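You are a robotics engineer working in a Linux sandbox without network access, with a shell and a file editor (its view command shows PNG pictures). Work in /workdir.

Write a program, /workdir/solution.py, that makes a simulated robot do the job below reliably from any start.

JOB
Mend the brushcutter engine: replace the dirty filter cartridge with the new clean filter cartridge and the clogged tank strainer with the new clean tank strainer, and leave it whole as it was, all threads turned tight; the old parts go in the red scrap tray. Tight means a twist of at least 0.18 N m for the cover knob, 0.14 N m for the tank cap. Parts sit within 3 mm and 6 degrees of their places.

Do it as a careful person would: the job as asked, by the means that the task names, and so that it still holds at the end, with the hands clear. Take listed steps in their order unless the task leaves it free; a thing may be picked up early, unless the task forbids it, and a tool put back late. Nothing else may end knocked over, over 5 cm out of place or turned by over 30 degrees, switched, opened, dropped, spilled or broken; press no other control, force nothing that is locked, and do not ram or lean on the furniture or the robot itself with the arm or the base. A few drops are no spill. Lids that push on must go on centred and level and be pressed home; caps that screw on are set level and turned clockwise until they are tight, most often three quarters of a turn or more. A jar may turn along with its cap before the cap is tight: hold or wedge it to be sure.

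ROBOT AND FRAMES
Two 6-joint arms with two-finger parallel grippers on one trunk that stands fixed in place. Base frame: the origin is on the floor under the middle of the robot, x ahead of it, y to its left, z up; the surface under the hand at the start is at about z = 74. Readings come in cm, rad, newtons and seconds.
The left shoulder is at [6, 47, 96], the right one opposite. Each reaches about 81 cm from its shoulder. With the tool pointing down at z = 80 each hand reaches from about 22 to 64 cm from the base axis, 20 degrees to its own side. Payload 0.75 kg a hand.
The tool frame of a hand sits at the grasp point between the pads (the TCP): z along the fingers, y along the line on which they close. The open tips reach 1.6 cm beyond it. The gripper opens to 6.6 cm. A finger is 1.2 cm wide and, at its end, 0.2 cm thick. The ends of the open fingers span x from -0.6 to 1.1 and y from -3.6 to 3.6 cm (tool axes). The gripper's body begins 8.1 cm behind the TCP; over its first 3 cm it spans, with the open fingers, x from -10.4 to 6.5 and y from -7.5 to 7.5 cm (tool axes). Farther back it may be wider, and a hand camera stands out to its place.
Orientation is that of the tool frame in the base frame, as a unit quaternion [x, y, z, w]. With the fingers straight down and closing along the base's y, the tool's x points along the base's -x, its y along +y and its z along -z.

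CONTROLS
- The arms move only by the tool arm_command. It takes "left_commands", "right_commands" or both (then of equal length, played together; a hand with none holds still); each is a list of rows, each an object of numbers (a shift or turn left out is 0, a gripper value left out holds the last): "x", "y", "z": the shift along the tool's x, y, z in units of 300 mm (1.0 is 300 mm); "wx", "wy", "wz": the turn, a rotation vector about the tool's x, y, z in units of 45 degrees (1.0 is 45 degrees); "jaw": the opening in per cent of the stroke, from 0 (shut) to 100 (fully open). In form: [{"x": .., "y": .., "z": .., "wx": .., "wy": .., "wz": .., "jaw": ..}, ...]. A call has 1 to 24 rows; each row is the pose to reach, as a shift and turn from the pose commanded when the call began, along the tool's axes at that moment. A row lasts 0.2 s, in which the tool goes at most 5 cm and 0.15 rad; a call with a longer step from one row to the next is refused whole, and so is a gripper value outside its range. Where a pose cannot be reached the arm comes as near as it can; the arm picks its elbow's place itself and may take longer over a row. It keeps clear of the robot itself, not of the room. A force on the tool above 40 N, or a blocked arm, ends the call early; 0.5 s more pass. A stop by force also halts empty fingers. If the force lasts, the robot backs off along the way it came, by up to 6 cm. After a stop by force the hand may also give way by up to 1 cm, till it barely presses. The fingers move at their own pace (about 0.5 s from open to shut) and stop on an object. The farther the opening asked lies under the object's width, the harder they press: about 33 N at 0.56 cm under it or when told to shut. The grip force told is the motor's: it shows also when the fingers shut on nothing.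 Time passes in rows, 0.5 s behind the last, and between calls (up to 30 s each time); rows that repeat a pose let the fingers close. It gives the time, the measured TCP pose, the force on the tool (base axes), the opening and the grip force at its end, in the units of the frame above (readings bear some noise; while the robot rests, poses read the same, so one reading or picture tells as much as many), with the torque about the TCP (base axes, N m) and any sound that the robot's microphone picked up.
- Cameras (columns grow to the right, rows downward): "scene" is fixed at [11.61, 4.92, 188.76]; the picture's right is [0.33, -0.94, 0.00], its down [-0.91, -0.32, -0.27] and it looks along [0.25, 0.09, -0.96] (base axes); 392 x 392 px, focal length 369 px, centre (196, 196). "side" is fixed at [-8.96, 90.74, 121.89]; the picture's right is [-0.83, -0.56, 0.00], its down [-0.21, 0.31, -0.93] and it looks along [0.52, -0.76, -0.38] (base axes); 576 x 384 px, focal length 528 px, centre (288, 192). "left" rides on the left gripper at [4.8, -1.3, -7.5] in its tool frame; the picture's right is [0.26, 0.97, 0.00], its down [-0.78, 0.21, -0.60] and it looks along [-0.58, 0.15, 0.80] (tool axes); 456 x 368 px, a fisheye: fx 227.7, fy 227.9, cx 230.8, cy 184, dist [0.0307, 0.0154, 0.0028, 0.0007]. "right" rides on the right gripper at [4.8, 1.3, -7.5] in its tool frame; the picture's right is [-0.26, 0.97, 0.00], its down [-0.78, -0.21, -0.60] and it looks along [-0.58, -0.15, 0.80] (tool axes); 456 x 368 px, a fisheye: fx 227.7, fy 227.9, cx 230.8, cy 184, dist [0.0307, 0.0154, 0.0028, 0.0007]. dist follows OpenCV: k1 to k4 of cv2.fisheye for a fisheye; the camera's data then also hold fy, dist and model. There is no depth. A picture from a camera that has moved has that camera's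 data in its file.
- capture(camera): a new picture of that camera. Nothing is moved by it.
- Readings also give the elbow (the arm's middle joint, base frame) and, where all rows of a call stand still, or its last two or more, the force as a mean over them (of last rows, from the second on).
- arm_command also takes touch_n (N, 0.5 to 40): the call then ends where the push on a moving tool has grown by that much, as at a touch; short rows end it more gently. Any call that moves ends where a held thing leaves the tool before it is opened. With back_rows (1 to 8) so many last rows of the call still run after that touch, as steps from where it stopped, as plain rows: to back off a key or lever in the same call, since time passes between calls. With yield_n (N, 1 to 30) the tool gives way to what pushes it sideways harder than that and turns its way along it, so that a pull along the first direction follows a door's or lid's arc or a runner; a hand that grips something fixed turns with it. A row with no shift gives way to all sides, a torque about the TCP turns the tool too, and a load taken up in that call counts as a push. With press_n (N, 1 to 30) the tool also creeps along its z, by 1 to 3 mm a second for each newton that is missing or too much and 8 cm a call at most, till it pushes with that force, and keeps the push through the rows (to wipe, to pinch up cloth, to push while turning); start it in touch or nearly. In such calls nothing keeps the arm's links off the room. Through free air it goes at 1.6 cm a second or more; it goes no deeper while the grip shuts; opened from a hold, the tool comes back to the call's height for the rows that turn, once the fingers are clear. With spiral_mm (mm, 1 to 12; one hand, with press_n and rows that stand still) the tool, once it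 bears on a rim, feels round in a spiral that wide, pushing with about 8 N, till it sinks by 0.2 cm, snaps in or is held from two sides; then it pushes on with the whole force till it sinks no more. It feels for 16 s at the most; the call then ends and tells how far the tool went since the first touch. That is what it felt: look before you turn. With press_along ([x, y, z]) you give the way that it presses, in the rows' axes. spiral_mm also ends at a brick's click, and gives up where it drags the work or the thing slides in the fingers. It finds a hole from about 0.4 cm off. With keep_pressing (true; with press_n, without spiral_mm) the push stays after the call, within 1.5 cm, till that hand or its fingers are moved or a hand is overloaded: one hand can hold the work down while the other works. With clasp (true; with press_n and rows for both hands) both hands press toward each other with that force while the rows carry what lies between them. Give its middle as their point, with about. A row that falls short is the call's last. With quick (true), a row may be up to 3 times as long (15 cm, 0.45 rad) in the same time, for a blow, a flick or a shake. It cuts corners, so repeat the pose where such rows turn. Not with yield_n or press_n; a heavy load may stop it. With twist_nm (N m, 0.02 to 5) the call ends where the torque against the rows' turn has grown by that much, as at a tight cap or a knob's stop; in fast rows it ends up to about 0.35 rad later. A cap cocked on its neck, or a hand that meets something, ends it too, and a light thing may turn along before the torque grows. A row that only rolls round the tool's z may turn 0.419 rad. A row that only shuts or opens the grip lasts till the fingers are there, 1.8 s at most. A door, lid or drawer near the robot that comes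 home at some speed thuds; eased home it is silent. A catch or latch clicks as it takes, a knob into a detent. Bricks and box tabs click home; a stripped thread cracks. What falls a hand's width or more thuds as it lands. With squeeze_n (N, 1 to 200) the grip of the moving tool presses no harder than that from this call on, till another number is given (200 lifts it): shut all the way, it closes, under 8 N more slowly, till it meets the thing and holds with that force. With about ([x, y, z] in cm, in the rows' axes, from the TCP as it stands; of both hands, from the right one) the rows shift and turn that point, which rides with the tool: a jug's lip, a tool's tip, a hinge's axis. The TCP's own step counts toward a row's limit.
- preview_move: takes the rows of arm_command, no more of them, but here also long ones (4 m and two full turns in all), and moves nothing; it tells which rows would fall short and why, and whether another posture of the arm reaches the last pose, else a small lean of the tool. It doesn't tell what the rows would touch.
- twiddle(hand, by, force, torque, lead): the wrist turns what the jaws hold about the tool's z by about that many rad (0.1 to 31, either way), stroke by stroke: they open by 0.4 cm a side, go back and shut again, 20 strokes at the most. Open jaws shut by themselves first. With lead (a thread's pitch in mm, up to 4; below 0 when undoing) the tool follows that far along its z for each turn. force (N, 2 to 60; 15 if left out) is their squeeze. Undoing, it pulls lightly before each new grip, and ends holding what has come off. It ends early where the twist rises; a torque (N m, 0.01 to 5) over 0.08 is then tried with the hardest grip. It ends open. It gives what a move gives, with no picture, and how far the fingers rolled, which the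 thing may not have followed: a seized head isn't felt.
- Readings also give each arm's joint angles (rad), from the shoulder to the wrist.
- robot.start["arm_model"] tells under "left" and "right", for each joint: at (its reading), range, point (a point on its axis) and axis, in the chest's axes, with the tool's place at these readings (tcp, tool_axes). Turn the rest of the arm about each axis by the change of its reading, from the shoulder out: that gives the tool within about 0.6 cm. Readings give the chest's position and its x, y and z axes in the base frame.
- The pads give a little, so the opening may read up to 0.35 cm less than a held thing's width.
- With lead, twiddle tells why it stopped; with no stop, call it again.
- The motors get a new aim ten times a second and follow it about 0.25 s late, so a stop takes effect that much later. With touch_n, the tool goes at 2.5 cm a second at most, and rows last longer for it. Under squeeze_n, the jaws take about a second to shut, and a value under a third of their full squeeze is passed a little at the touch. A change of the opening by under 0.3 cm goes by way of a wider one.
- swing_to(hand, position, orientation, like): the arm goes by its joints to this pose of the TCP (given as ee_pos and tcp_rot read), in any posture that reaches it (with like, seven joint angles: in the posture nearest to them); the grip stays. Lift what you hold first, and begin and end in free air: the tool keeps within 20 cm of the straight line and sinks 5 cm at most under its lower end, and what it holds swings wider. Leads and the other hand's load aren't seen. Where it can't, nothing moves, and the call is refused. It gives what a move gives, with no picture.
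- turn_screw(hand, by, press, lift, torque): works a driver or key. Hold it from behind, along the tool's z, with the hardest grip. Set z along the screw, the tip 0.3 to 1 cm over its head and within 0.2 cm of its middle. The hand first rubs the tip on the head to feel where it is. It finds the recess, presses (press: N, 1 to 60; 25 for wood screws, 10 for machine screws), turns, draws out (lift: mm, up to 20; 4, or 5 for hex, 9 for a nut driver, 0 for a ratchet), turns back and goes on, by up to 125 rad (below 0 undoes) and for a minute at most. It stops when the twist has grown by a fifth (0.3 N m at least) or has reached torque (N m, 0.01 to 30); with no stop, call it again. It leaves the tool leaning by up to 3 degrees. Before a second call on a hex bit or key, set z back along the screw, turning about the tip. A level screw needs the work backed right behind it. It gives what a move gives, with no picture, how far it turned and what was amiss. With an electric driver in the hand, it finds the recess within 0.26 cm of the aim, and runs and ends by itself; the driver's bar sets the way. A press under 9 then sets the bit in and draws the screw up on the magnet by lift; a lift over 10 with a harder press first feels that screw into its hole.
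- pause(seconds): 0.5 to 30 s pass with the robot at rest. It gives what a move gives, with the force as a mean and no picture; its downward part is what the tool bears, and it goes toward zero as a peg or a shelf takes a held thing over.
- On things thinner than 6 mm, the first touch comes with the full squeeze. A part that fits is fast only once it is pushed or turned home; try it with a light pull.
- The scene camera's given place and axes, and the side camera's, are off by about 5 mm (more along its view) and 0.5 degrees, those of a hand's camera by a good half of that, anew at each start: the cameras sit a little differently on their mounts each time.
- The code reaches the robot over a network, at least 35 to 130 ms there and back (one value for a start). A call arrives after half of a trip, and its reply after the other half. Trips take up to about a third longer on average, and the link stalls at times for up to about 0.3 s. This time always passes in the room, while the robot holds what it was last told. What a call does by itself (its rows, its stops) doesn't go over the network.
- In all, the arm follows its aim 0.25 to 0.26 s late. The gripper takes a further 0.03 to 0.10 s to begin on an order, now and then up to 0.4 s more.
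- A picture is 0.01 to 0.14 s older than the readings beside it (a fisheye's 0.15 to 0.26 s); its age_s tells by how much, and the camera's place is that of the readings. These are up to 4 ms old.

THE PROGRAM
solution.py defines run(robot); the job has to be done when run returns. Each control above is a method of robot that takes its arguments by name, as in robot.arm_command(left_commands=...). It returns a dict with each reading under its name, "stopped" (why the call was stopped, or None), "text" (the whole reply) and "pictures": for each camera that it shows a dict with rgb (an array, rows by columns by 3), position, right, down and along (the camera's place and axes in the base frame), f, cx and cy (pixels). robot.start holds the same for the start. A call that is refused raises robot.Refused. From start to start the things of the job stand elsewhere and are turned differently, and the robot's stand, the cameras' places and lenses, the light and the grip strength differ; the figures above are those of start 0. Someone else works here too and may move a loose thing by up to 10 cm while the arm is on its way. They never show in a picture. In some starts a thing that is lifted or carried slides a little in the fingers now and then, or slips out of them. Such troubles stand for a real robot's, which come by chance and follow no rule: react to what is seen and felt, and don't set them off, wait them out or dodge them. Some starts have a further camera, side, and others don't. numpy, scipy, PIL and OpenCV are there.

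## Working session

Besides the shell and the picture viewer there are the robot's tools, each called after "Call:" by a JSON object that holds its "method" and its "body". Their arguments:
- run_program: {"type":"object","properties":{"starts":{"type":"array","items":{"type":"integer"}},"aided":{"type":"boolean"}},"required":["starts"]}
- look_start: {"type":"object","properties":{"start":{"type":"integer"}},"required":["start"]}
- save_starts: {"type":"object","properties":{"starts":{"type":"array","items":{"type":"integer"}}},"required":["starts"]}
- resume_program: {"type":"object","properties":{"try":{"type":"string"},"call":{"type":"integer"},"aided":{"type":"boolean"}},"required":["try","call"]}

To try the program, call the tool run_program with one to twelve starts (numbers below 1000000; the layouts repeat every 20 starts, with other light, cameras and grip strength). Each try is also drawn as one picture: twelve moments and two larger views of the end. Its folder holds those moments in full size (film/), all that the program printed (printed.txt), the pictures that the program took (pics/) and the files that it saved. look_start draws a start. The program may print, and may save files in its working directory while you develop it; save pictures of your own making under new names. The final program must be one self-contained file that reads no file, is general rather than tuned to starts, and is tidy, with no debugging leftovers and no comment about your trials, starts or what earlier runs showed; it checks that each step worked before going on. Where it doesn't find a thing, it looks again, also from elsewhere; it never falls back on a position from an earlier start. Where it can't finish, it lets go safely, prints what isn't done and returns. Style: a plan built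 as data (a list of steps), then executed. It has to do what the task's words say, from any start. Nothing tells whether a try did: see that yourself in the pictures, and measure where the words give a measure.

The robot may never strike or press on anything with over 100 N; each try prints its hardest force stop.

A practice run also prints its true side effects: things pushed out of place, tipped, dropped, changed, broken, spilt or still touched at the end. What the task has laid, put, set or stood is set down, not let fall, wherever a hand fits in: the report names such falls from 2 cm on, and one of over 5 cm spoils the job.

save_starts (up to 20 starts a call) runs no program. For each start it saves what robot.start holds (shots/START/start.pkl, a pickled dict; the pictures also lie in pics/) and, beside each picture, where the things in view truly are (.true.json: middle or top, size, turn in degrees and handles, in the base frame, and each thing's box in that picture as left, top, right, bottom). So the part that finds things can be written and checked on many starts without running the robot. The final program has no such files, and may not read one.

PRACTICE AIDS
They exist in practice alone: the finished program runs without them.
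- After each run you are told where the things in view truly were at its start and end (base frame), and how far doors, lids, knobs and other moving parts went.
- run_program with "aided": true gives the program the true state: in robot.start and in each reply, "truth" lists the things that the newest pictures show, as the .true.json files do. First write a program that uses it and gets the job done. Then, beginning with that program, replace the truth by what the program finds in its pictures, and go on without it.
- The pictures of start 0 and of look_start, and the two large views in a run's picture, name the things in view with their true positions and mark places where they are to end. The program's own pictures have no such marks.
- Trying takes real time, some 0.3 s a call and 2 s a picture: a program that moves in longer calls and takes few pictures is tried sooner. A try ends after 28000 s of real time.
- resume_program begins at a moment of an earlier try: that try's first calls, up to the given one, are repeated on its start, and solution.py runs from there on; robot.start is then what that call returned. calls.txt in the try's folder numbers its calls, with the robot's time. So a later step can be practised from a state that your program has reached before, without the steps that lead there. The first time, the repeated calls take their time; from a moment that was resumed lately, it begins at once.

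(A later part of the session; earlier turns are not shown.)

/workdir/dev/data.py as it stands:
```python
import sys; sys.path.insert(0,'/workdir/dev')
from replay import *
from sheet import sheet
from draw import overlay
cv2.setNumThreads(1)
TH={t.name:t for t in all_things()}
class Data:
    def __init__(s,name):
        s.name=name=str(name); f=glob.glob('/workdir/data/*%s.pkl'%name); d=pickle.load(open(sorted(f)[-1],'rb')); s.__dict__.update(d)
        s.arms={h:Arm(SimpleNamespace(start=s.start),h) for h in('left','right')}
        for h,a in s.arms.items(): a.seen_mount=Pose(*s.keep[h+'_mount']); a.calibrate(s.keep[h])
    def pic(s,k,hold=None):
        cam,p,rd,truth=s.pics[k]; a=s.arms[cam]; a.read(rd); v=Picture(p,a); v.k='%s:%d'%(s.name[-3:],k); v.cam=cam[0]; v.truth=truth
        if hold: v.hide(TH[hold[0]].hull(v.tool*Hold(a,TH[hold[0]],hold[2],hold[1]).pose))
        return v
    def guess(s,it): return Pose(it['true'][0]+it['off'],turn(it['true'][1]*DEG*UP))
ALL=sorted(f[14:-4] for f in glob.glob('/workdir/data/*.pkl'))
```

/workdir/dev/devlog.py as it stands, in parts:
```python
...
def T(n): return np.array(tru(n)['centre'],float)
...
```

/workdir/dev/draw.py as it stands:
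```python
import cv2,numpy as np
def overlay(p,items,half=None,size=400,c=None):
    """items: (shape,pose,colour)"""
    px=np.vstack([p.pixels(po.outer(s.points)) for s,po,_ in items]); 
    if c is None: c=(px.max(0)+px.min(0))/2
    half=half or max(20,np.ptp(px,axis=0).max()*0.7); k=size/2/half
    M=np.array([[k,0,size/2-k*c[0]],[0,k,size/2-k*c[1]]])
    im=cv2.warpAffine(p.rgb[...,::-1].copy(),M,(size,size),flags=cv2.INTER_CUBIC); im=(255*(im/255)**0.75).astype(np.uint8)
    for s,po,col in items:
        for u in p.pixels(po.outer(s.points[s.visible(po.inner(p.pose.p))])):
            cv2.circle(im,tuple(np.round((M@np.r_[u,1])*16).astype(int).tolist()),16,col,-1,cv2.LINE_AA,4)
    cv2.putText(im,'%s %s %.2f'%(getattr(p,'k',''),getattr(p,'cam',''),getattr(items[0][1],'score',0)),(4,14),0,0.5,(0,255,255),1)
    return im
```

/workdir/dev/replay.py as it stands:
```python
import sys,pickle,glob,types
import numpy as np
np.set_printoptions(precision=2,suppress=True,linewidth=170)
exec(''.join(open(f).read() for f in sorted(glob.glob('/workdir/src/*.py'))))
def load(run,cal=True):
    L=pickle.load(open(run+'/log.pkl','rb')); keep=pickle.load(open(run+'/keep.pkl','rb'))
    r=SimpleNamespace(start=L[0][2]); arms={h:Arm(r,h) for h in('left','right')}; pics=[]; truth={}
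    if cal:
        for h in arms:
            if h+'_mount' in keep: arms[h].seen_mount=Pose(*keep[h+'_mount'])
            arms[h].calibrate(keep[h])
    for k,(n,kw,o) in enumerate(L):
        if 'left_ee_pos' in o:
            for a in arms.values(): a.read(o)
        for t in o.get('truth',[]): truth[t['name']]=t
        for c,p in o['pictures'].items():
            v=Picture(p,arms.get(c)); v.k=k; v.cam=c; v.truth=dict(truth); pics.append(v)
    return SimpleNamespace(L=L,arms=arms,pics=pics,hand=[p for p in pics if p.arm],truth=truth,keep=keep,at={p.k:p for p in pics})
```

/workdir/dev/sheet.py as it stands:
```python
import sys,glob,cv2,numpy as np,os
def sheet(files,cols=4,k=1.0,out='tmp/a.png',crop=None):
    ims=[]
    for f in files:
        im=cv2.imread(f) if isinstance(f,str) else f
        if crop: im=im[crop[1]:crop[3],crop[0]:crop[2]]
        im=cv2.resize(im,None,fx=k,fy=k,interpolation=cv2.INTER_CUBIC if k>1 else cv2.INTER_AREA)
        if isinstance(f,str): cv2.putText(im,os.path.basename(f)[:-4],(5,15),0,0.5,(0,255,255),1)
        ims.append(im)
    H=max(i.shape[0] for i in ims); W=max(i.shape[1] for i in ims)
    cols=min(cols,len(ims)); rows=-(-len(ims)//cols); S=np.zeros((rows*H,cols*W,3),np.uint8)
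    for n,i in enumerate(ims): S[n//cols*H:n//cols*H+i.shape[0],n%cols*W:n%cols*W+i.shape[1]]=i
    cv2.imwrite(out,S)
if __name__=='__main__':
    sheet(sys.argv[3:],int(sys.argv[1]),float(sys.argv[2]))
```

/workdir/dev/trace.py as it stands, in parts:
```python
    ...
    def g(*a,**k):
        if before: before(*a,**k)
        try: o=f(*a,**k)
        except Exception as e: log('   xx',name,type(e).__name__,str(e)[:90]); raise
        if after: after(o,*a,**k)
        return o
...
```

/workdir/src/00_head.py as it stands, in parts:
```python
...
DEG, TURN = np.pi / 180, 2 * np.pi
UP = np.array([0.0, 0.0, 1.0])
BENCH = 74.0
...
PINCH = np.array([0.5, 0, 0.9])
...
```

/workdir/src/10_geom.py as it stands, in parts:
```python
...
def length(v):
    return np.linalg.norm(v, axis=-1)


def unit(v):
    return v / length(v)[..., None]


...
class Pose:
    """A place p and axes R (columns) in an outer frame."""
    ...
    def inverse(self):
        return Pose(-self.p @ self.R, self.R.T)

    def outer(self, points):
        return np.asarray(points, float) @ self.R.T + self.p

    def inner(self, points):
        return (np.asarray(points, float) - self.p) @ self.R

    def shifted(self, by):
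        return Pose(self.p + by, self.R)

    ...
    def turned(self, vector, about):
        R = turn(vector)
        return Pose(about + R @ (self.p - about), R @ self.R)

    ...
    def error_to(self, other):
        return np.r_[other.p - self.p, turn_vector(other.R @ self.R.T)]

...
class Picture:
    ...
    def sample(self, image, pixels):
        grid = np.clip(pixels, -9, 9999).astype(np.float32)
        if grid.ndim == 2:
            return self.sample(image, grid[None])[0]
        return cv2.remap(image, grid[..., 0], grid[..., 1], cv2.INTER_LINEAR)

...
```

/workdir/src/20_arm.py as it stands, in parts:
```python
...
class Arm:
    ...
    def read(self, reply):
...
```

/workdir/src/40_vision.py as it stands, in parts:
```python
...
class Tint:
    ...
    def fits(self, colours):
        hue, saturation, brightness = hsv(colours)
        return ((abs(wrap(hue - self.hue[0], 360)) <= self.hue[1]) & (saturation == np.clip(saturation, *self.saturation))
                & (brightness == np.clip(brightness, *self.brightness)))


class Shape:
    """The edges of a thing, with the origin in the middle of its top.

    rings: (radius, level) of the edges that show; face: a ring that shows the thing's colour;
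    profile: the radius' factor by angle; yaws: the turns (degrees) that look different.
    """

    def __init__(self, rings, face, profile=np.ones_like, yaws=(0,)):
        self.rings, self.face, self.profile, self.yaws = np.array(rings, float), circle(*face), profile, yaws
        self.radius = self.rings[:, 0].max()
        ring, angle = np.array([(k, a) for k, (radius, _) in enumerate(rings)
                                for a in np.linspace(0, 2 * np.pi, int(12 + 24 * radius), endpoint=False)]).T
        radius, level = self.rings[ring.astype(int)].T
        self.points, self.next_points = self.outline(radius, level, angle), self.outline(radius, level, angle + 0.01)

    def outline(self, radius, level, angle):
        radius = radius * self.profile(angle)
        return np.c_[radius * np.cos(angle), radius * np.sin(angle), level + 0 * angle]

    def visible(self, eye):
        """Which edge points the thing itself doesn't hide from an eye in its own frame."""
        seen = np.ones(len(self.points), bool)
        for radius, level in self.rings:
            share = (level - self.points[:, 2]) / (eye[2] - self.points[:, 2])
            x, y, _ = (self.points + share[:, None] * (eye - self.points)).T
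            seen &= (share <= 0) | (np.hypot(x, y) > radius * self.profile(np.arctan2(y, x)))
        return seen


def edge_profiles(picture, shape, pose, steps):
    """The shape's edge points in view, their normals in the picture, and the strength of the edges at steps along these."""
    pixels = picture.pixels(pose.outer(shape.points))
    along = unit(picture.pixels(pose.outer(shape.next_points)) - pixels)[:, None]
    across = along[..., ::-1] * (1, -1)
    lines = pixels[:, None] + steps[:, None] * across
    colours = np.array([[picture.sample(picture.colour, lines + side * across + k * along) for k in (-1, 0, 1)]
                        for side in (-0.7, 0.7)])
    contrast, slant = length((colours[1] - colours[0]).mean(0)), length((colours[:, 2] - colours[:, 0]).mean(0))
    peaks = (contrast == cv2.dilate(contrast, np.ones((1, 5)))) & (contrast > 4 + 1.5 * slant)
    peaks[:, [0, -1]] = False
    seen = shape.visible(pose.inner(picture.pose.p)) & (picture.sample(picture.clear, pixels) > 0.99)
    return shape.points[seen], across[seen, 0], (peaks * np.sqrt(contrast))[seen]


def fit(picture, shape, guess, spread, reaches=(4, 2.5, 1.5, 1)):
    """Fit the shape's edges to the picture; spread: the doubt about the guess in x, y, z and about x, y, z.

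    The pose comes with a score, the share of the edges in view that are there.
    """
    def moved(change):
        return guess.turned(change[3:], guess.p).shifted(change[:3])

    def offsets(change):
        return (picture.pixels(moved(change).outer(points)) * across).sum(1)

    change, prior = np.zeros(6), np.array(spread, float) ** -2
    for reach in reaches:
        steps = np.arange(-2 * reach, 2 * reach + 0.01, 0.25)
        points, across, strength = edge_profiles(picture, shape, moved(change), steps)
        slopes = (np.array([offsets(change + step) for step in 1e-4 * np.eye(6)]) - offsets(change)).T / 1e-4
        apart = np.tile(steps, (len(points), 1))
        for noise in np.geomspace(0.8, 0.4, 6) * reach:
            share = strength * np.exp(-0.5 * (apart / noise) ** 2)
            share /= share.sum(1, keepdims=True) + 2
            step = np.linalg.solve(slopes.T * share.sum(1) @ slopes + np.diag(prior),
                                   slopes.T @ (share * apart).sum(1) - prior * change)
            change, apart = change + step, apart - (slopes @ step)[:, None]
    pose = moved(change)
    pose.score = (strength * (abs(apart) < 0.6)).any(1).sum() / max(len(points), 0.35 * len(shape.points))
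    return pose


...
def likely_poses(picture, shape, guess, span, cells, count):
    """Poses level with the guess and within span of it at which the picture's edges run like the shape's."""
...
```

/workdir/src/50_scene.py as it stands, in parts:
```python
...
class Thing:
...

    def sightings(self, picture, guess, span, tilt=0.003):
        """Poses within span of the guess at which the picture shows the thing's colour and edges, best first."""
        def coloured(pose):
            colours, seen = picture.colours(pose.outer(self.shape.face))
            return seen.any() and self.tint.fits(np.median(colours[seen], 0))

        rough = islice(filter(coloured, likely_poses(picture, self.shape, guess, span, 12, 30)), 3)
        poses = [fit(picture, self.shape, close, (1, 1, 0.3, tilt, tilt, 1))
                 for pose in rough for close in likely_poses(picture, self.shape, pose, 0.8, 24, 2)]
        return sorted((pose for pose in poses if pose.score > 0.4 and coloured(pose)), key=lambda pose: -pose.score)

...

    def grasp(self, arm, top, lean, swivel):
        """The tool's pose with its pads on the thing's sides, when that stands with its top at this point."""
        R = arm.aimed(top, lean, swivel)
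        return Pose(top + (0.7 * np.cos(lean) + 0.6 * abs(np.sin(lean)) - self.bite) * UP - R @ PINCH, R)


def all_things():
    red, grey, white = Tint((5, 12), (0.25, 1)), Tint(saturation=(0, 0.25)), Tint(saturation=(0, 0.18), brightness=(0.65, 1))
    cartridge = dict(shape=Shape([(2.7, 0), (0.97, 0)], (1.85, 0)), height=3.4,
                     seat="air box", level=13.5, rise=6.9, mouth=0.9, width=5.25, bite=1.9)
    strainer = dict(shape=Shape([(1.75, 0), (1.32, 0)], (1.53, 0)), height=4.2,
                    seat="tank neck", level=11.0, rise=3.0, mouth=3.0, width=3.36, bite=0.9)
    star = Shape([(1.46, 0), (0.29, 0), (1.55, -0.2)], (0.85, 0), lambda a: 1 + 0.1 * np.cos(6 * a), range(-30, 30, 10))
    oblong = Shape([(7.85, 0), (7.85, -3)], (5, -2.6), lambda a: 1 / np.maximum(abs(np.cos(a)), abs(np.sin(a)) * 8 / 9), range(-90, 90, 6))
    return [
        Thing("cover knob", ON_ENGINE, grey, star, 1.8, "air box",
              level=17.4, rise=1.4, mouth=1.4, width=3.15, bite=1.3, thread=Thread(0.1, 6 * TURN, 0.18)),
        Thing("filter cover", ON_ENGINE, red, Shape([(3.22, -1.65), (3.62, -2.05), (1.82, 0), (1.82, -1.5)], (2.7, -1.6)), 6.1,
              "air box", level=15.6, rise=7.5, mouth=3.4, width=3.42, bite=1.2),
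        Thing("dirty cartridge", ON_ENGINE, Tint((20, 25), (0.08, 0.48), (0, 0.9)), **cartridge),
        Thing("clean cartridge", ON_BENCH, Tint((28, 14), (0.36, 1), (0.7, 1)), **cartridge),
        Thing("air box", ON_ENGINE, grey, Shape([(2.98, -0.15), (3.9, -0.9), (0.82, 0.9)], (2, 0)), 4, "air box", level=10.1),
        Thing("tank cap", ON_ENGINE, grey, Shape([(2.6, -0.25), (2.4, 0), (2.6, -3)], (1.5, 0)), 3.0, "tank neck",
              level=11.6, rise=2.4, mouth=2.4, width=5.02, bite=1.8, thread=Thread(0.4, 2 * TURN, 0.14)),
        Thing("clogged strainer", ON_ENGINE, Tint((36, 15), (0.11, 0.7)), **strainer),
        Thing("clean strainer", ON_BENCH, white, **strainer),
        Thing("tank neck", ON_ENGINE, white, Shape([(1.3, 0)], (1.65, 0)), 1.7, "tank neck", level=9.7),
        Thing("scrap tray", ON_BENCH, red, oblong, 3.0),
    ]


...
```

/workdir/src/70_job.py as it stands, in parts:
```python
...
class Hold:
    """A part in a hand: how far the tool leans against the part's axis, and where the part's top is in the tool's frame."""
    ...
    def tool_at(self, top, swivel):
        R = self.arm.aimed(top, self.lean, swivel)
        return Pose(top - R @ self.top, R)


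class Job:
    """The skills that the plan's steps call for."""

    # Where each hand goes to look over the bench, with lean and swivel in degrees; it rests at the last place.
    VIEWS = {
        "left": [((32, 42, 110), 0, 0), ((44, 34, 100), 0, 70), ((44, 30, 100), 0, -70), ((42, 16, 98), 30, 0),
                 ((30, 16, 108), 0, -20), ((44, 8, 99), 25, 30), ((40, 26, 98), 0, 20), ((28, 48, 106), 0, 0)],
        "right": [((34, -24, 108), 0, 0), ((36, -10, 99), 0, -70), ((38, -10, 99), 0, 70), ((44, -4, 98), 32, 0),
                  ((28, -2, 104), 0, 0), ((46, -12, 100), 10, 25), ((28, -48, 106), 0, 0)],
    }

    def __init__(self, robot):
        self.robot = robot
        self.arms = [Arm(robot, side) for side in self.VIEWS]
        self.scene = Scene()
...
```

View /workdir/tmp/a.png

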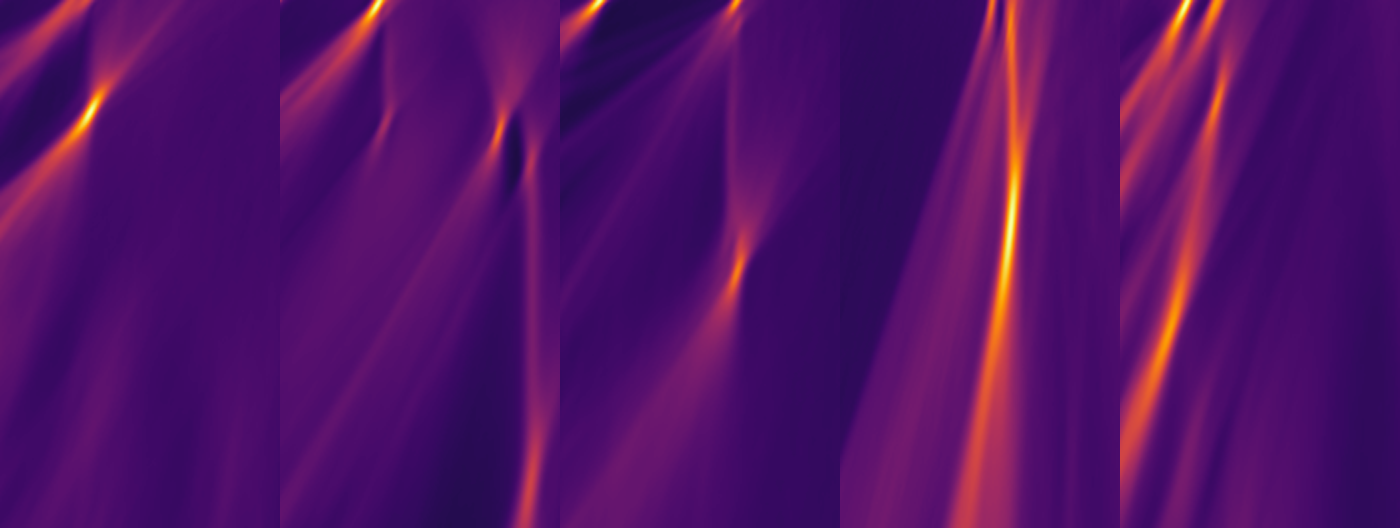

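```bash
cd /workdir && cp -r src tmp/src_010 && python3 - <<'EOF'
import re
def sub(f,a,b):
    s=open(f).read(); assert s.count(a)==1,(f,a,s.count(a)); open(f,'w').write(s.replace(a,b))
f='src/40_vision.py'
sub(f,"profile: the radius' factor by angle; yaws","profile: the radius' factor by angle and level; yaws")
sub(f,"profile=np.ones_like,","profile=lambda angle, level: 1,")
sub(f,"radius * self.profile(angle)\n","radius * self.profile(angle, level)\n")
sub(f,"self.profile(np.arctan2(y, x)))","self.profile(np.arctan2(y, x), level))")
f='src/50_scene.py'
s=open(f).read()
a=s.index("    def sightings("); b=s.index("    def grasp(")
s=s[:a]+'''    def best_fit(self, picture, guesses, tilt=0.003):
        """The pose close to one of the guesses at which most of the thing's edges show, or None if too few do."""
        poses = [fit(picture, self.shape, close, (1, 1, 0.3, tilt, tilt, 1))
                 for guess in guesses for close in likely_poses(picture, self.shape, guess, 0.8, 24, 2)]
        return max((pose for pose in poses if pose.score > 0.4), key=lambda pose: pose.score, default=None)

    def seen_near(self, picture, guess):
        pose = self.best_fit(picture, [guess] + likely_poses(picture, self.shape, guess, 2.5, 12, 2))
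        return pose if pose and abs(pose.p[2] - guess.p[2]) < 1.2 else None

    def search(self, pictures, level):
        """The pose at about this level at which most pictures show the thing's colour and edges, or None."""
        def coloured(pose):
            colours, seen = picture.colours(pose.outer(self.shape.face))
            return seen.any() and self.tint.fits(np.median(colours[seen], 0))

        poses = []
        for picture in pictures:
            rough = likely_poses(picture, self.shape, Pose([*picture.tool.p[:2], BENCH + level]), 28, 12, 30)
            pose = self.best_fit(picture, islice(filter(coloured, rough), 3))
            poses += [pose] if pose and coloured(pose) else []
        groups = [[other for other in poses if length(other.p - pose.p) < 0.6 + 0.1 * self.shape.radius] for pose in poses]
        group = max(groups, key=lambda group: sum(pose.score for pose in group), default=[])
        if len(group) < 2:
            return None
        return Pose(np.median([pose.p for pose in group], 0), max(group, key=lambda pose: pose.score).R)

'''+s[b:]
s=s.replace("Shape([(2.7, 0), (0.97, 0)], (1.85, 0))","Shape([(2.7, 0), (0.97, 0), (2.7, -3.4)], (1.85, 0))")
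s=s.replace("Shape([(1.75, 0), (1.32, 0)], (1.53, 0))","Shape([(1.72, 0), (1.32, 0), (1.72, -1.3), (1.1, -4.2)], (1.53, 0))")
s=s.replace("Shape([(1.46, 0), (0.29, 0), (1.55, -0.2)], (0.85, 0), lambda a: 1 + 0.1 * np.cos(6 * a),","Shape([(1.46, 0), (0.29, 0), (1.63, -1.4)], (0.85, 0), lambda a, z: 1 + 0.1 * np.cos(6 * a) * (z == 0),")
s=s.replace("lambda a: 1 / np","lambda a, z: 1 / np")
s=s.replace("(1.82, 0), (1.82, -1.5)]","(1.7, -0.03), (1.8, -1.55), (3.63, -6.05)]")
s=s.replace("Shape([(2.6, -0.25), (2.4, 0), (2.6, -3)]","Shape([(2.61, -0.25), (2.4, 0), (2.61, -2.9)]")
open(f,'w').write(s)
f='src/70_job.py'
sub(f,'''        return Pose(top - R @ self.top, R)
''','''        return Pose(top - R @ self.top, R)

    def measure(self, picture):
        """See how the part sits in the fingers, in which it may have slid or swung; tells whether it was seen."""
        poses = []
        for swing, slide in product((0, 12, -12, 25, -25), (0, 0.6, 1.2, -0.6)):
            guess = picture.tool * self.pose.turned([0, swing * DEG, 0], PINCH) * Pose(-slide * UP)
            pose = self.part.best_fit(picture, [guess], tilt=0.1)
            if pose and abs(picture.tool.inner(pose.p)[1]) < 0.3:
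                poses.append(pose)
                if pose.score > 0.6:
                    break
        if poses:
            seen = picture.tool.inverse() * max(poses, key=lambda pose: pose.score)
            self.top, self.lean = seen.p, np.arctan2(-seen.R[0, 2], -seen.R[2, 2])
        return max((pose.score for pose in poses), default=0)
''')
EOF
cat > dev/bench.py <<'EOF'
import sys,time; sys.path.insert(0,'/workdir/dev')
from data import *
from multiprocessing import Pool
def job(n):
    d=Data(n); rng=np.random.default_rng(0); out=[]; cnt={}; prev=None
    for it in d.items:
        t=TH[it['name']]
        if not any(a in t.name for a in NAMES) or it['true'] is None: continue
        if it['kind']=='hold':
            if 'h' not in MODE: continue
            p=d.pic(it['k']); h=Hold(p.arm,t,it['hold'][2]+rng.normal()*.03,it['hold'][1]+rng.normal(size=3)*(.2,.03,.2)); c=time.process_time(); sc=h.measure(p); po=p.tool*h.pose if sc else None; fp=0
        else:
            if 's' not in MODE or it['true'][2]>5: continue
            cnt[t.name]=cnt.get(t.name,0)+1
            if cnt[t.name]>8 and cnt[t.name]%4 and it['kind']=='saw': continue
            p=d.pic(it['k'],it['hold']); g=d.guess(it)
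            if p.colours(g.outer(t.shape.points))[1].mean()<.3: continue
            c=time.process_time(); po=t.seen_near(p,g.shifted(rng.normal(size=3)*(.3,.3,.15))); sc=po.score if po else 0
            a=rng.uniform(0,7); f=t.seen_near(p,g.shifted((t.shape.radius+4)*np.array([np.cos(a),np.sin(a),0]))) if 'f' in MODE else None; fp=f.score if f else 0
        tp=it['true'][0]; where='seat' if tp[2]>82 and length((tp-d.keep['things'][t.seat][0])[:2])<4 else 'else' if t.seat else 'else'
        r=unit((tp-p.arm.shoulder)*(1,1,0)); B=np.array([r,np.cross(UP,r),UP])
        out.append(dict(id=p.k,run=n,arm=p.cam,name=t.name,seat=t.seat,held=it['kind']=='hold',where=where,score=sc,fp=fp,err=B@(po.p-tp) if po else None,off=B@it['off'],dt=(po.tilt/DEG-it['true'][2]) if po else 0,cpu=time.process_time()-c))
    for o in out:
        same=[q['err'] for q in out if q['err'] is not None and q['where']=='seat' and (q['arm'],q['seat'])==(o['arm'],o['seat']) and not q['held']]
        o['rel']=None if o['err'] is None else o['err']-(np.median(same,0) if o['where']=='seat' and len(same)>2 else o['off'])
    return out
MODE=sys.argv[1]; NAMES=sys.argv[2].split(',') if len(sys.argv)>2 else ['']
if __name__=='__main__':
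    O=sum(Pool(2).map(job,[a for a in ALL if len(sys.argv)<4 or a.startswith(sys.argv[3])]),[]); pickle.dump(O,open('tmp/bench.pkl','wb'))
    for key in sorted({(o['held'],o['name'],o['where']) for o in O}):
        G=[o for o in O if (o['held'],o['name'],o['where'])==key]; F=[o for o in G if o['rel'] is not None]
        if not F: print(key,'none of',len(G)); continue
        E=np.array([o['rel'] for o in F]); S=[o['score'] for o in F]; w=F[length(E[:,:2]).argmax()]
        print('H' if key[0] else ' ','%-16s'%key[1],key[2],'%3d'%len(G),'bias',E.mean(0),'sd',E.std(0),'worst %s %.2f'%(w['id'],length(w['rel'][:2])),'score %.2f/%.2f'%(min(S),np.median(S)),*(['dtilt %.1f/%.1f'%(np.std([o['dt'] for o in F]),max(abs(o['dt']) for o in F))] if key[0] else []),'cpu %.1f'%np.mean([o['cpu'] for o in G]),[o['id'] for o in G if o['rel'] is None][:5] or '',[(o['id'],round(float(o['fp']),2)) for o in G if o['fp']][:4] or '')
EOF
time python3 dev/bench.py shf
```

```text
  air box          seat  14 bias [ 0.03  0.01 -0.04] sd [0.05 0.09 0.07] worst 113:391 0.17 score 0.48/0.63 cpu 0.1  
  clean cartridge  else  27 bias [-0.01 -0.   -0.01] sd [0.05 0.03 0.07] worst 118:310 0.19 score 0.71/0.93 cpu 0.1  
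  clean cartridge  seat  32 bias [-0.02  0.01  0.01] sd [0.06 0.03 0.06] worst 114:387 0.16 score 0.67/0.84 cpu 0.1  
  clean strainer   else   8 bias [-0.06 -0.01  0.16] sd [0.01 0.   0.07] worst 118:876 0.08 score 0.74/0.88 cpu 0.2  
  clean strainer   seat  43 bias [-0.01  0.02 -0.08] sd [0.1  0.03 0.32] worst 105:1212 0.31 score 0.40/0.68 cpu 0.2 ['105:945', '105:1014', '105:1079', '105:1083', '105:1151'] 
  clogged strainer else  31 bias [-0.03 -0.    0.1 ] sd [0.02 0.03 0.1 ] worst 110:756 0.08 score 0.73/0.85 cpu 0.2  
  clogged strainer seat   9 bias [-0.04  0.03  0.01] sd [0.05 0.04 0.03] worst 105:837 0.16 score 0.63/0.82 cpu 0.2  
  cover knob       else  10 bias [ 0.03 -0.01 -0.05] sd [0.03 0.02 0.13] worst 113:210 0.09 score 0.66/0.76 cpu 0.3  
  cover knob       seat 189 bias [ 0.01  0.01 -0.02] sd [0.06 0.07 0.04] worst 102:761 0.39 score 0.41/0.72 cpu 0.3 ['102:524'] 
  dirty cartridge  else  12 bias [-0.   -0.    0.07] sd [0.03 0.01 0.08] worst 108:767 0.10 score 0.53/0.91 cpu 0.1  
  dirty cartridge  seat  12 bias [-0.04  0.01  0.03] sd [0.05 0.05 0.04] worst 114:290 0.15 score 0.63/0.74 cpu 0.2  
  filter cover     else  23 bias [-0.03  0.01  0.08] sd [0.11 0.03 0.1 ] worst 108:601 0.58 score 0.69/0.87 cpu 0.2  
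  filter cover     seat  39 bias [-0.02 -0.    0.04] sd [0.04 0.04 0.03] worst 114:256 0.13 score 0.68/0.82 cpu 0.2  
  scrap tray       else  22 bias [-0.04 -0.06 -0.09] sd [0.22 0.19 0.15] worst 109:328 0.66 score 0.44/0.78 cpu 0.7  
  tank cap         else  11 bias [ 0.05  0.01 -0.03] sd [0.15 0.02 0.09] worst 113:724 0.52 score 0.71/0.75 cpu 0.1  
  tank cap         seat  33 bias [ 0.02 -0.03 -0.02] sd [0.04 0.03 0.04] worst 109:769 0.15 score 0.67/0.74 cpu 0.2  
  tank neck        seat   9 bias [-0.02  0.1   0.14] sd [0.06 0.05 0.04] worst 110:810 0.18 score 0.93/0.98 cpu 0.1  [('118:893', 0.43)]
H clean cartridge  else  44 bias [-0.02 -0.03 -0.17] sd [0.19 0.16 0.23] worst 117:454 0.64 score 0.55/0.87 dtilt 0.4/0.8 cpu 0.0  
H clean cartridge  seat  16 bias [-0.02  0.01 -0.01] sd [0.05 0.06 0.07] worst 105:428 0.14 score 0.64/0.82 dtilt 0.4/0.6 cpu 0.0  
H clean strainer   else   8 bias [-0.   -0.01  0.03] sd [0.03 0.04 0.05] worst 109:891 0.11 score 0.72/0.82 dtilt 0.4/0.6 cpu 0.0  
H clean strainer   seat  19 bias [-0.02  0.02 -0.  ] sd [0.06 0.04 0.03] worst 105:924 0.20 score 0.64/0.80 dtilt 0.4/0.7 cpu 0.0  
H clogged strainer else  42 bias [-0.14  0.04  0.  ] sd [0.18 0.13 0.18] worst 113:782 0.71 score 0.59/0.70 dtilt 0.6/1.5 cpu 0.1  
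H clogged strainer seat   9 bias [-0.06  0.02 -0.04] sd [0.08 0.04 0.1 ] worst 110:737 0.20 score 0.60/0.65 dtilt 0.9/2.0 cpu 0.1  
H cover knob       else  52 bias [ 0.06 -0.01 -0.2 ] sd [0.22 0.14 0.38] worst 113:485 0.65 score 0.62/0.85 dtilt 0.6/1.3 cpu 0.1  
H cover knob       seat  28 bias [ 0.04  0.05 -0.06] sd [0.07 0.06 0.05] worst 108:295 0.22 score 0.56/0.79 dtilt 0.6/1.1 cpu 0.1  
H dirty cartridge  else  42 bias [ 0.17  0.04 -0.73] sd [0.51 0.36 1.26] worst 108:734 1.76 score 0.41/0.80 dtilt 1.8/6.2 cpu 0.1 ['108:752'] 
H dirty cartridge  seat  13 bias [-0.05  0.03 -0.06] sd [0.13 0.06 0.24] worst 110:329 0.49 score 0.65/0.80 dtilt 0.4/0.6 cpu 0.0  
H filter cover     else  46 bias [-0.2  -0.   -0.16] sd [0.25 0.09 0.33] worst 110:248 1.20 score 0.67/0.84 dtilt 0.4/0.9 cpu 0.0  
H filter cover     seat  23 bias [-0.02  0.01 -0.03] sd [0.08 0.05 0.12] worst 110:461 0.29 score 0.67/0.81 dtilt 0.4/0.9 cpu 0.0  
H tank cap         else  21 bias [ 0.04  0.08 -0.  ] sd [0.24 0.09 0.1 ] worst 113:714 0.52 score 0.61/0.72 dtilt 0.6/1.0 cpu 0.1  
H tank cap         seat  12 bias [-0.02 -0.04 -0.06] sd [0.06 0.08 0.05] worst 105:808 0.20 score 0.61/0.69 dtilt 0.5/0.7 cpu 0.0  
real	1m37.205s
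user	2m37.811s
sys	0m4.362s
```

```bash
cd /workdir && python3 - <<'EOF'
def sub(f,a,b):
    s=open(f).read(); assert s.count(a)==1,(f,a,s.count(a)); open(f,'w').write(s.replace(a,b))
sub('src/40_vision.py',"""    seen = shape.visible(pose.inner(picture.pose.p)) & (picture.sample(picture.clear, pixels) > 0.99)
""","""    overexposed = colours.mean((0, 1, -1)).min(1) > 235
    seen = shape.visible(pose.inner(picture.pose.p)) & (picture.sample(picture.clear, pixels) > 0.99) & ~overexposed
""")
EOF
python3 dev/bench.py sf "clean str,neck,knob"; cat > tmp/v.py <<'EOF'
import sys; sys.path.insert(0,'dev')
from data import *
O=pickle.load(open('tmp/bench.pkl','rb')); O=[o for o in O if o['where']=='seat']; O.sort(key=lambda o:-9 if o['rel'] is None else -length(o['rel']))
ims=[]
for o in O[:8]:
    print(o['id'],o['name'],o['rel'],o['score']); d=Data(o['run']); k=int(o['id'].split(':')[1]); it=[i for i in d.items if i['k']==k and i['kind']!='hold'][0]; p=d.pic(k); t=TH[it['name']]; g=d.guess(it)
    r=unit((g.p-p.arm.shoulder)*(1,1,0)); B=np.array([r,np.cross(UP,r),UP])
    f=t.seen_near(p,g if o['rel'] is None else Pose(it['true'][0]+B.T@o['err'])) or g
    ims.append(overlay(p,[(t.shape,f,(0,255,0))],size=380,half=70))
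sheet(ims,4)
EOF
python3 tmp/v.py
```

```text
  clean strainer   else   8 bias [-0.06 -0.01  0.16] sd [0.01 0.   0.07] worst 118:876 0.08 score 0.74/0.87 cpu 0.2  
  clean strainer   seat  43 bias [-0.05 -0.01 -0.16] sd [0.31 0.1  0.45] worst 109:918 0.74 score 0.41/0.45 cpu 0.2 ['105:1014', '105:1079', '105:1083', '105:1277', '109:1201'] 
  cover knob       else  10 bias [ 0.04 -0.01 -0.05] sd [0.02 0.02 0.12] worst 102:439 0.08 score 0.69/0.77 cpu 0.3  
  cover knob       seat 189 bias [ 0.01  0.02 -0.01] sd [0.06 0.07 0.04] worst 102:695 0.37 score 0.43/0.73 cpu 0.4 ['102:524', '113:643', '118:726'] 
  tank neck        seat   9 bias [-0.01  0.03  0.22] sd [0.16 0.06 0.4 ] worst 105:921 0.43 score 0.91/0.98 cpu 0.1  [('105:921', 0.6), ('110:810', 0.71), ('113:814', 0.75), ('115:1022', 0.5)]
102:524 cover knob None 0
105:1014 clean strainer None 0
105:1079 clean strainer None 0
105:1083 clean strainer None 0
105:1277 clean strainer None 0
109:1201 clean strainer None 0
110:835 clean strainer None 0
110:901 clean strainer None 0
```

View /workdir/tmp/a.png

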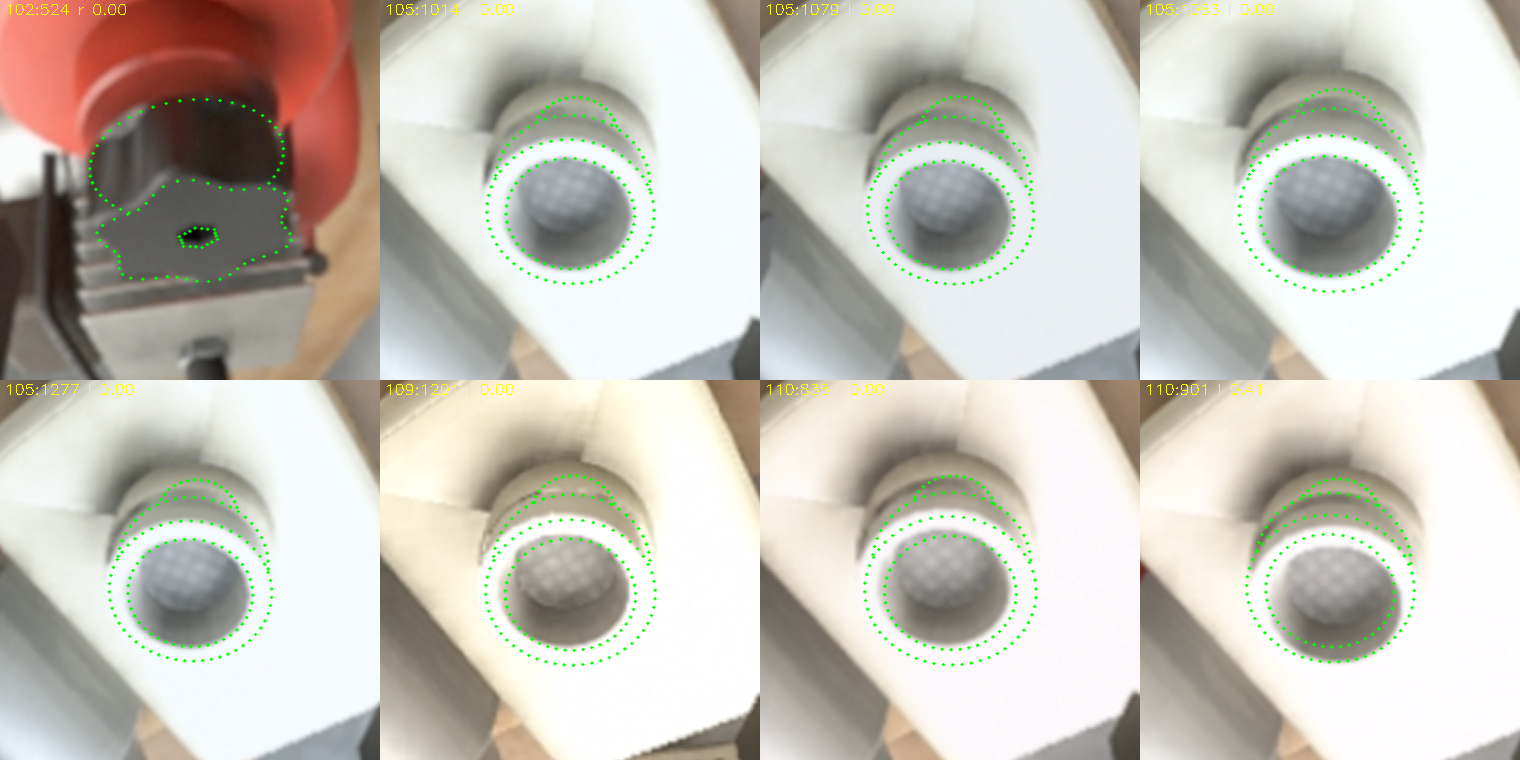

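```bash
cd /workdir && cat > tmp/v.py <<'EOF'
import sys; sys.path.insert(0,'dev')
from data import *
for n,k in [(109,918),(105,1014),(110,835),(102,524)]:
    d=Data(n); it=[i for i in d.items if i['k']==k and i['kind']!='hold'][0]; p=d.pic(k); t=TH[it['name']]; g=d.guess(it)
    f=fit(p,t.shape,g,(1,1,.3,.003,.003,1)); print(n,k,'direct',f.p-g.p,f.score)
    for c in likely_poses(p,t.shape,g,.8,24,5):
        f=fit(p,t.shape,c,(1,1,.3,.003,.003,1)); print('   ',c.p-g.p,f.p-g.p,round(f.score,2))
    pts,ac,st=edge_profiles(p,t.shape,g,np.arange(-4,4.01,.25))
    for r,z in t.shape.rings:
        m=(abs(length(pts[:,:2])-r)<.2)&(pts[:,2]==z); print('   ring',r,z,m.sum(),np.where(st[m].any(1),st[m].argmax(1)/4-4,9)[::2])
EOF
python3 tmp/v.py
```

```text
109 918 direct [ 0.28 -0.21 -1.13] 0.3709677419354839
    [-0.08 -0.08  0.  ] [ 0.29 -0.27 -1.18] 0.4
    [-0.51 -0.01  0.  ] [-0.57  0.06  0.05] 0.35
    [-0.44  0.28  0.  ] [-0.57  0.28  0.23] 0.33
    [ 0.42 -0.58  0.  ] [-0.14 -0.58  0.86] 0.22
    [ 0.63 -0.3   0.  ] [ 0.87 -0.59 -0.15] 0.22
   ring 1.72 0.0 18 [-3.   -3.25 -3.5   0.25 -0.5  -1.   -1.5  -2.25 -2.5 ]
   ring 1.32 0.0 43 [-2.5  -2.    2.25 -2.   -1.75 -1.   -0.25  0.5   0.75  1.    1.75  2.25  2.5   2.5   2.5   2.25  1.75  0.75 -0.25 -1.   -2.25 -2.5 ]
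   ring 1.72 -1.3 23 [-1.75  3.5   1.5   9.    1.5   0.75 -1.5   9.   -2.25  9.    9.   -1.5 ]
   ring 1.1 -4.2 16 [-1.75  0.    9.   -0.25  2.5  -0.25 -0.5   1.  ]
105 1014 direct [ 0.31 -0.29 -1.09] 0.36220472440944884
    [-0.01 -0.08  0.  ] [ 0.29 -0.3  -1.09] 0.38
    [-0.23 -0.08  0.  ] [ 0.3  -0.3  -1.09] 0.36
    [-0.44  0.13  0.  ] [-0.42  0.12 -0.01] 0.28
   ring 1.72 0.0 33 [ 9.    9.    9.    9.    0.75  0.5   0.    0.   -0.25 -0.5  -0.75 -1.   -1.75  9.    9.    9.    9.  ]
   ring 1.32 0.0 43 [-0.5  -0.25 -0.25  0.25  0.5   0.75  1.25  1.25  1.5   1.25  0.75  0.25  0.25 -0.25 -0.75 -0.75  2.25  0.25 -1.   -1.25 -1.   -0.5 ]
   ring 1.72 -1.3 25 [ 9.    1.25  1.25  1.    0.75  0.5   0.25  3.    0.75 -1.   -1.    2.   -1.75]
   ring 1.1 -4.2 15 [ 9.    3.75 -0.5  -3.   -2.75 -1.25  0.5   9.  ]
110 835 direct [-0.19 -0.05  0.01] 0.8613861386138614
    [-0.44 -0.15  0.  ] [ 0.14 -0.26 -1.07] 0.37
    [-0.15 -0.08  0.  ] [ 0.14 -0.27 -1.08] 0.38
    [-0.37  0.28  0.  ] [-0.6   0.35  0.24] 0.37
    [ 0.63 -0.44  0.  ] [ 0.43 -0.66  0.36] 0.16
   ring 1.72 0.0 21 [ 0.25 -0.75 -1.5  -2.25 -3.   -3.5  -3.75  9.   -3.75 -2.75  9.  ]
   ring 1.32 0.0 43 [ 3.    3.    3.    2.75  2.25  1.25  0.   -1.25 -2.   -3.   -3.25 -2.75 -3.25 -2.5  -1.75 -0.75  0.    0.75  1.5   2.    2.25  2.75]
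   ring 1.72 -1.3 23 [ 3.75  9.    0.   -0.5   1.75 -2.   -2.25 -2.75  3.5   1.5  -0.75 -3.  ]
   ring 1.1 -4.2 15 [-0.5   1.75 -0.25  0.5   0.25 -0.5   9.    9.  ]
102 524 direct [-0.01 -0.36  0.19] 0.3431372549019608
    [-0.05 -0.05  0.  ] [-0.02 -0.35  0.18] 0.35
    [-0.6  -0.32  0.  ] [-0.46 -0.55  0.25] 0.18
    [-0.26  0.49  0.  ] [ 0.02 -0.61  0.47] 0.25
    [ 0.29 -0.73  0.  ] [ 0.29 -1.49  0.78] 0.2
    [ 0.56 -0.39  0.  ] [ 0.26 -0.49  0.27] 0.18
   ring 1.46 0.0 47 [ 9.   -0.5  -0.75 -3.75  9.    9.    0.    0.25 -1.75 -0.5  -2.75  9.    9.    9.   -2.25 -3.75  0.75 -3.    0.   -2.5  -1.5  -2.   -1.75 -1.75]
   ring 0.29 0.0 18 [-0.5  -1.    0.25  1.75  1.5   1.75  2.    0.25 -1.25]
   ring 1.63 -1.4 37 [-2.25 -2.25 -1.75  9.   -1.25 -1.    9.    9.    9.    9.    9.    9.   -3.75  1.5   9.    9.   -1.25 -0.25 -2.  ]
```

```bash
cd /workdir && cat > tmp/v.py <<'EOF'
import sys; sys.path.insert(0,'dev')
from data import *
ims=[]
for n,k in [(105,1014),(102,524)]:
    d=Data(n); it=[i for i in d.items if i['k']==k and i['kind']!='hold'][0]; p=d.pic(k); t=TH[it['name']]; g=d.guess(it)
    for R in [(4,),(4,2.5),(4,2.5,1.5,1),(2,1.5,1)]:
        f=fit(p,t.shape,g,(1,1,.3,.003,.003,1),R); print(n,k,R,g.error_to(f),f.score); ims.append(overlay(p,[(t.shape,f,(0,255,0))],size=380,half=60))
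sheet(ims,4)
EOF
python3 tmp/v.py
```

```text
105 1014 (4,) [ 0.21 -0.26 -0.88  0.    0.   -0.56] 0.25
105 1014 (4, 2.5) [ 0.28 -0.33 -1.1  -0.    0.   -0.52] 0.3357664233576642
105 1014 (4, 2.5, 1.5, 1) [ 0.31 -0.29 -1.09  0.    0.   -0.68] 0.36220472440944884
105 1014 (2, 1.5, 1) [-0.07 -0.04  0.07 -0.   -0.    0.16] 0.7961165048543689
102 524 (4,) [ 0.01 -0.33  0.17  0.    0.    0.02] 0.30392156862745096
102 524 (4, 2.5) [-0.02 -0.35  0.18 -0.    0.    0.02] 0.3564356435643564
102 524 (4, 2.5, 1.5, 1) [-0.01 -0.36  0.19 -0.   -0.    0.01] 0.3431372549019608
102 524 (2, 1.5, 1) [ 0.01 -0.09 -0.01 -0.   -0.   -0.01] 0.4411764705882353
```

View /workdir/tmp/a.png

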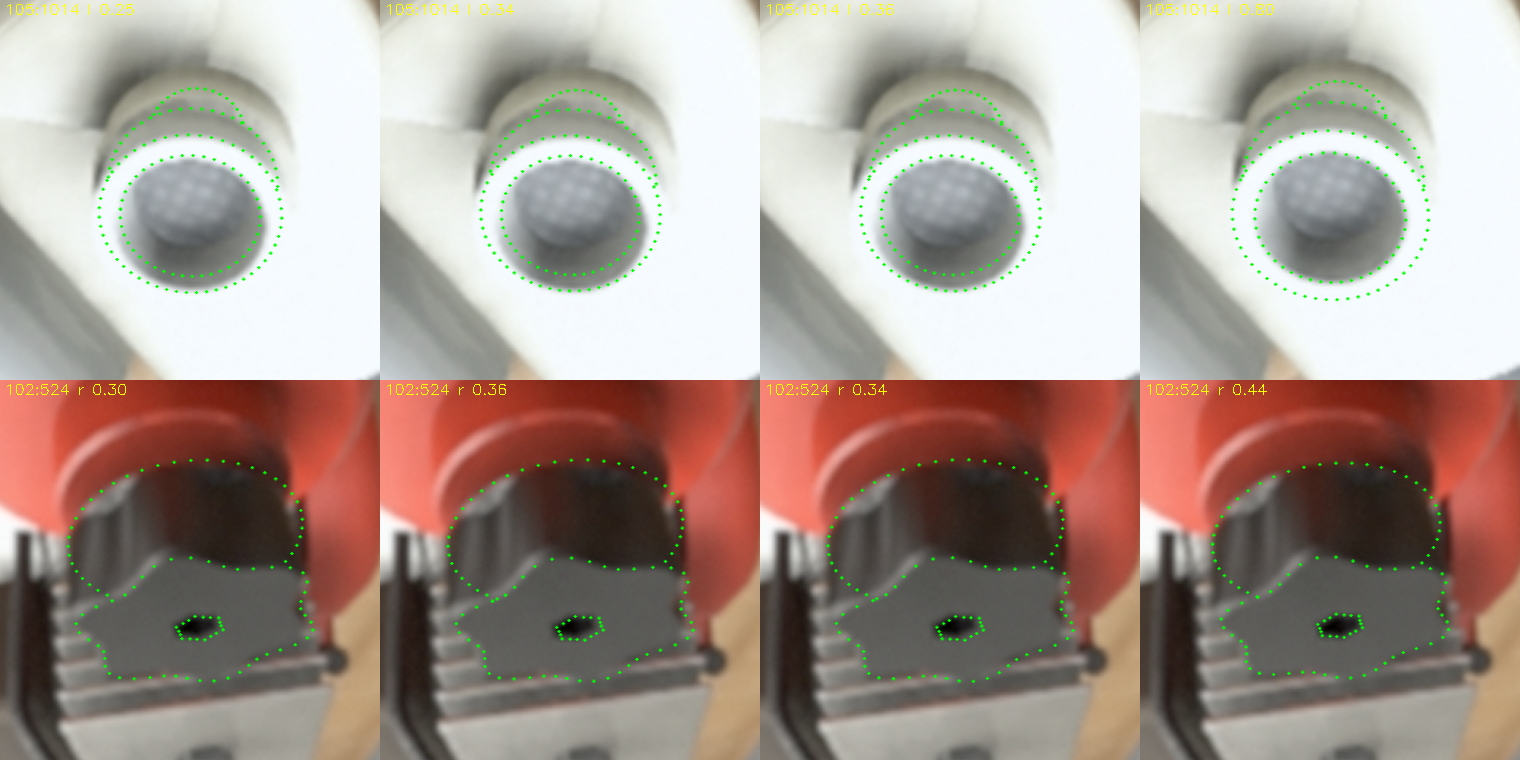

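```bash
cd /workdir && cat > dev/ed.py <<'EOF'
def sub(f,a,b):
    import glob
    f,=glob.glob('/workdir/src/%s*'%f); s=open(f).read(); assert s.count(a)==1,(f,a,s.count(a)); open(f,'w').write(s.replace(a,b))
def span(f,a,z,b):
    import glob
    f,=glob.glob('/workdir/src/%s*'%f); s=open(f).read(); assert s.count(a)==1,(f,a,s.count(a)); i=s.index(a); j=s.index(z,i+1) if z else len(s); open(f,'w').write(s[:i]+b+s[j:])
EOF
python3 - <<'EOF'
import sys; sys.path.insert(0,'dev')
from ed import *
sub('40',"spread, reaches=(4, 2.5, 1.5, 1)):","spread, reaches):")
sub('50',"""close, (1, 1, 0.3, tilt, tilt, 1))
                 for guess in guesses for close in likely_poses(picture, self.shape, guess, 0.8, 24, 2)]""","""close, (1, 1, 0.3, tilt, tilt, 0.2), reaches)
                 for guess in guesses for close in likely_poses(picture, self.shape, guess, 0.8, 24, 2)
                 for reaches in ((4, 2.5, 1.5, 1), (2, 1.5, 1))]""")
EOF
python3 dev/bench.py sf "str,neck,knob,tray"; sed -i 's/ & ~overexposed/ #OX/' src/40_vision.py; python3 dev/bench.py sf "clean str,neck"
```

```text
  clean strainer   else   8 bias [-0.05 -0.01  0.15] sd [0.   0.   0.07] worst 113:799 0.06 score 0.74/0.84 cpu 0.3  
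  clean strainer   seat  43 bias [ 0. -0. -0.] sd [0.02 0.01 0.02] worst 118:932 0.10 score 0.59/0.78 cpu 0.3  
  clogged strainer else  31 bias [-0.03 -0.    0.1 ] sd [0.02 0.03 0.1 ] worst 109:837 0.08 score 0.74/0.86 cpu 0.3  
  clogged strainer seat   9 bias [ 0.01 -0.01  0.  ] sd [0.03 0.03 0.03] worst 115:827 0.09 score 0.62/0.82 cpu 0.3  
  cover knob       else  10 bias [ 0.04 -0.01 -0.05] sd [0.02 0.02 0.13] worst 102:439 0.08 score 0.68/0.78 cpu 0.4  
  cover knob       seat 189 bias [ 0.01  0.02 -0.01] sd [0.06 0.07 0.04] worst 102:761 0.39 score 0.43/0.74 cpu 0.4  
  scrap tray       else  22 bias [-0.04 -0.04 -0.07] sd [0.28 0.17 0.11] worst 102:309 0.72 score 0.44/0.82 cpu 0.7  [('105:389', 0.45)]
  tank neck        seat   9 bias [0.02 0.06 0.13] sd [0.06 0.06 0.06] worst 110:810 0.20 score 0.93/1.00 cpu 0.2  [('105:921', 0.73), ('110:810', 0.47), ('113:814', 0.74), ('117:889', 0.45)]
  clean strainer   else   8 bias [-0.06 -0.01  0.16] sd [0.   0.   0.06] worst 113:799 0.06 score 0.74/0.85 cpu 0.3  
  clean strainer   seat  43 bias [ 0. -0. -0.] sd [0.02 0.01 0.02] worst 118:932 0.11 score 0.43/0.63 cpu 0.3 ['105:1014'] 
  tank neck        seat   9 bias [0.01 0.06 0.17] sd [0.06 0.07 0.05] worst 110:810 0.20 score 0.95/0.98 cpu 0.2  [('115:1022', 0.41)]
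```

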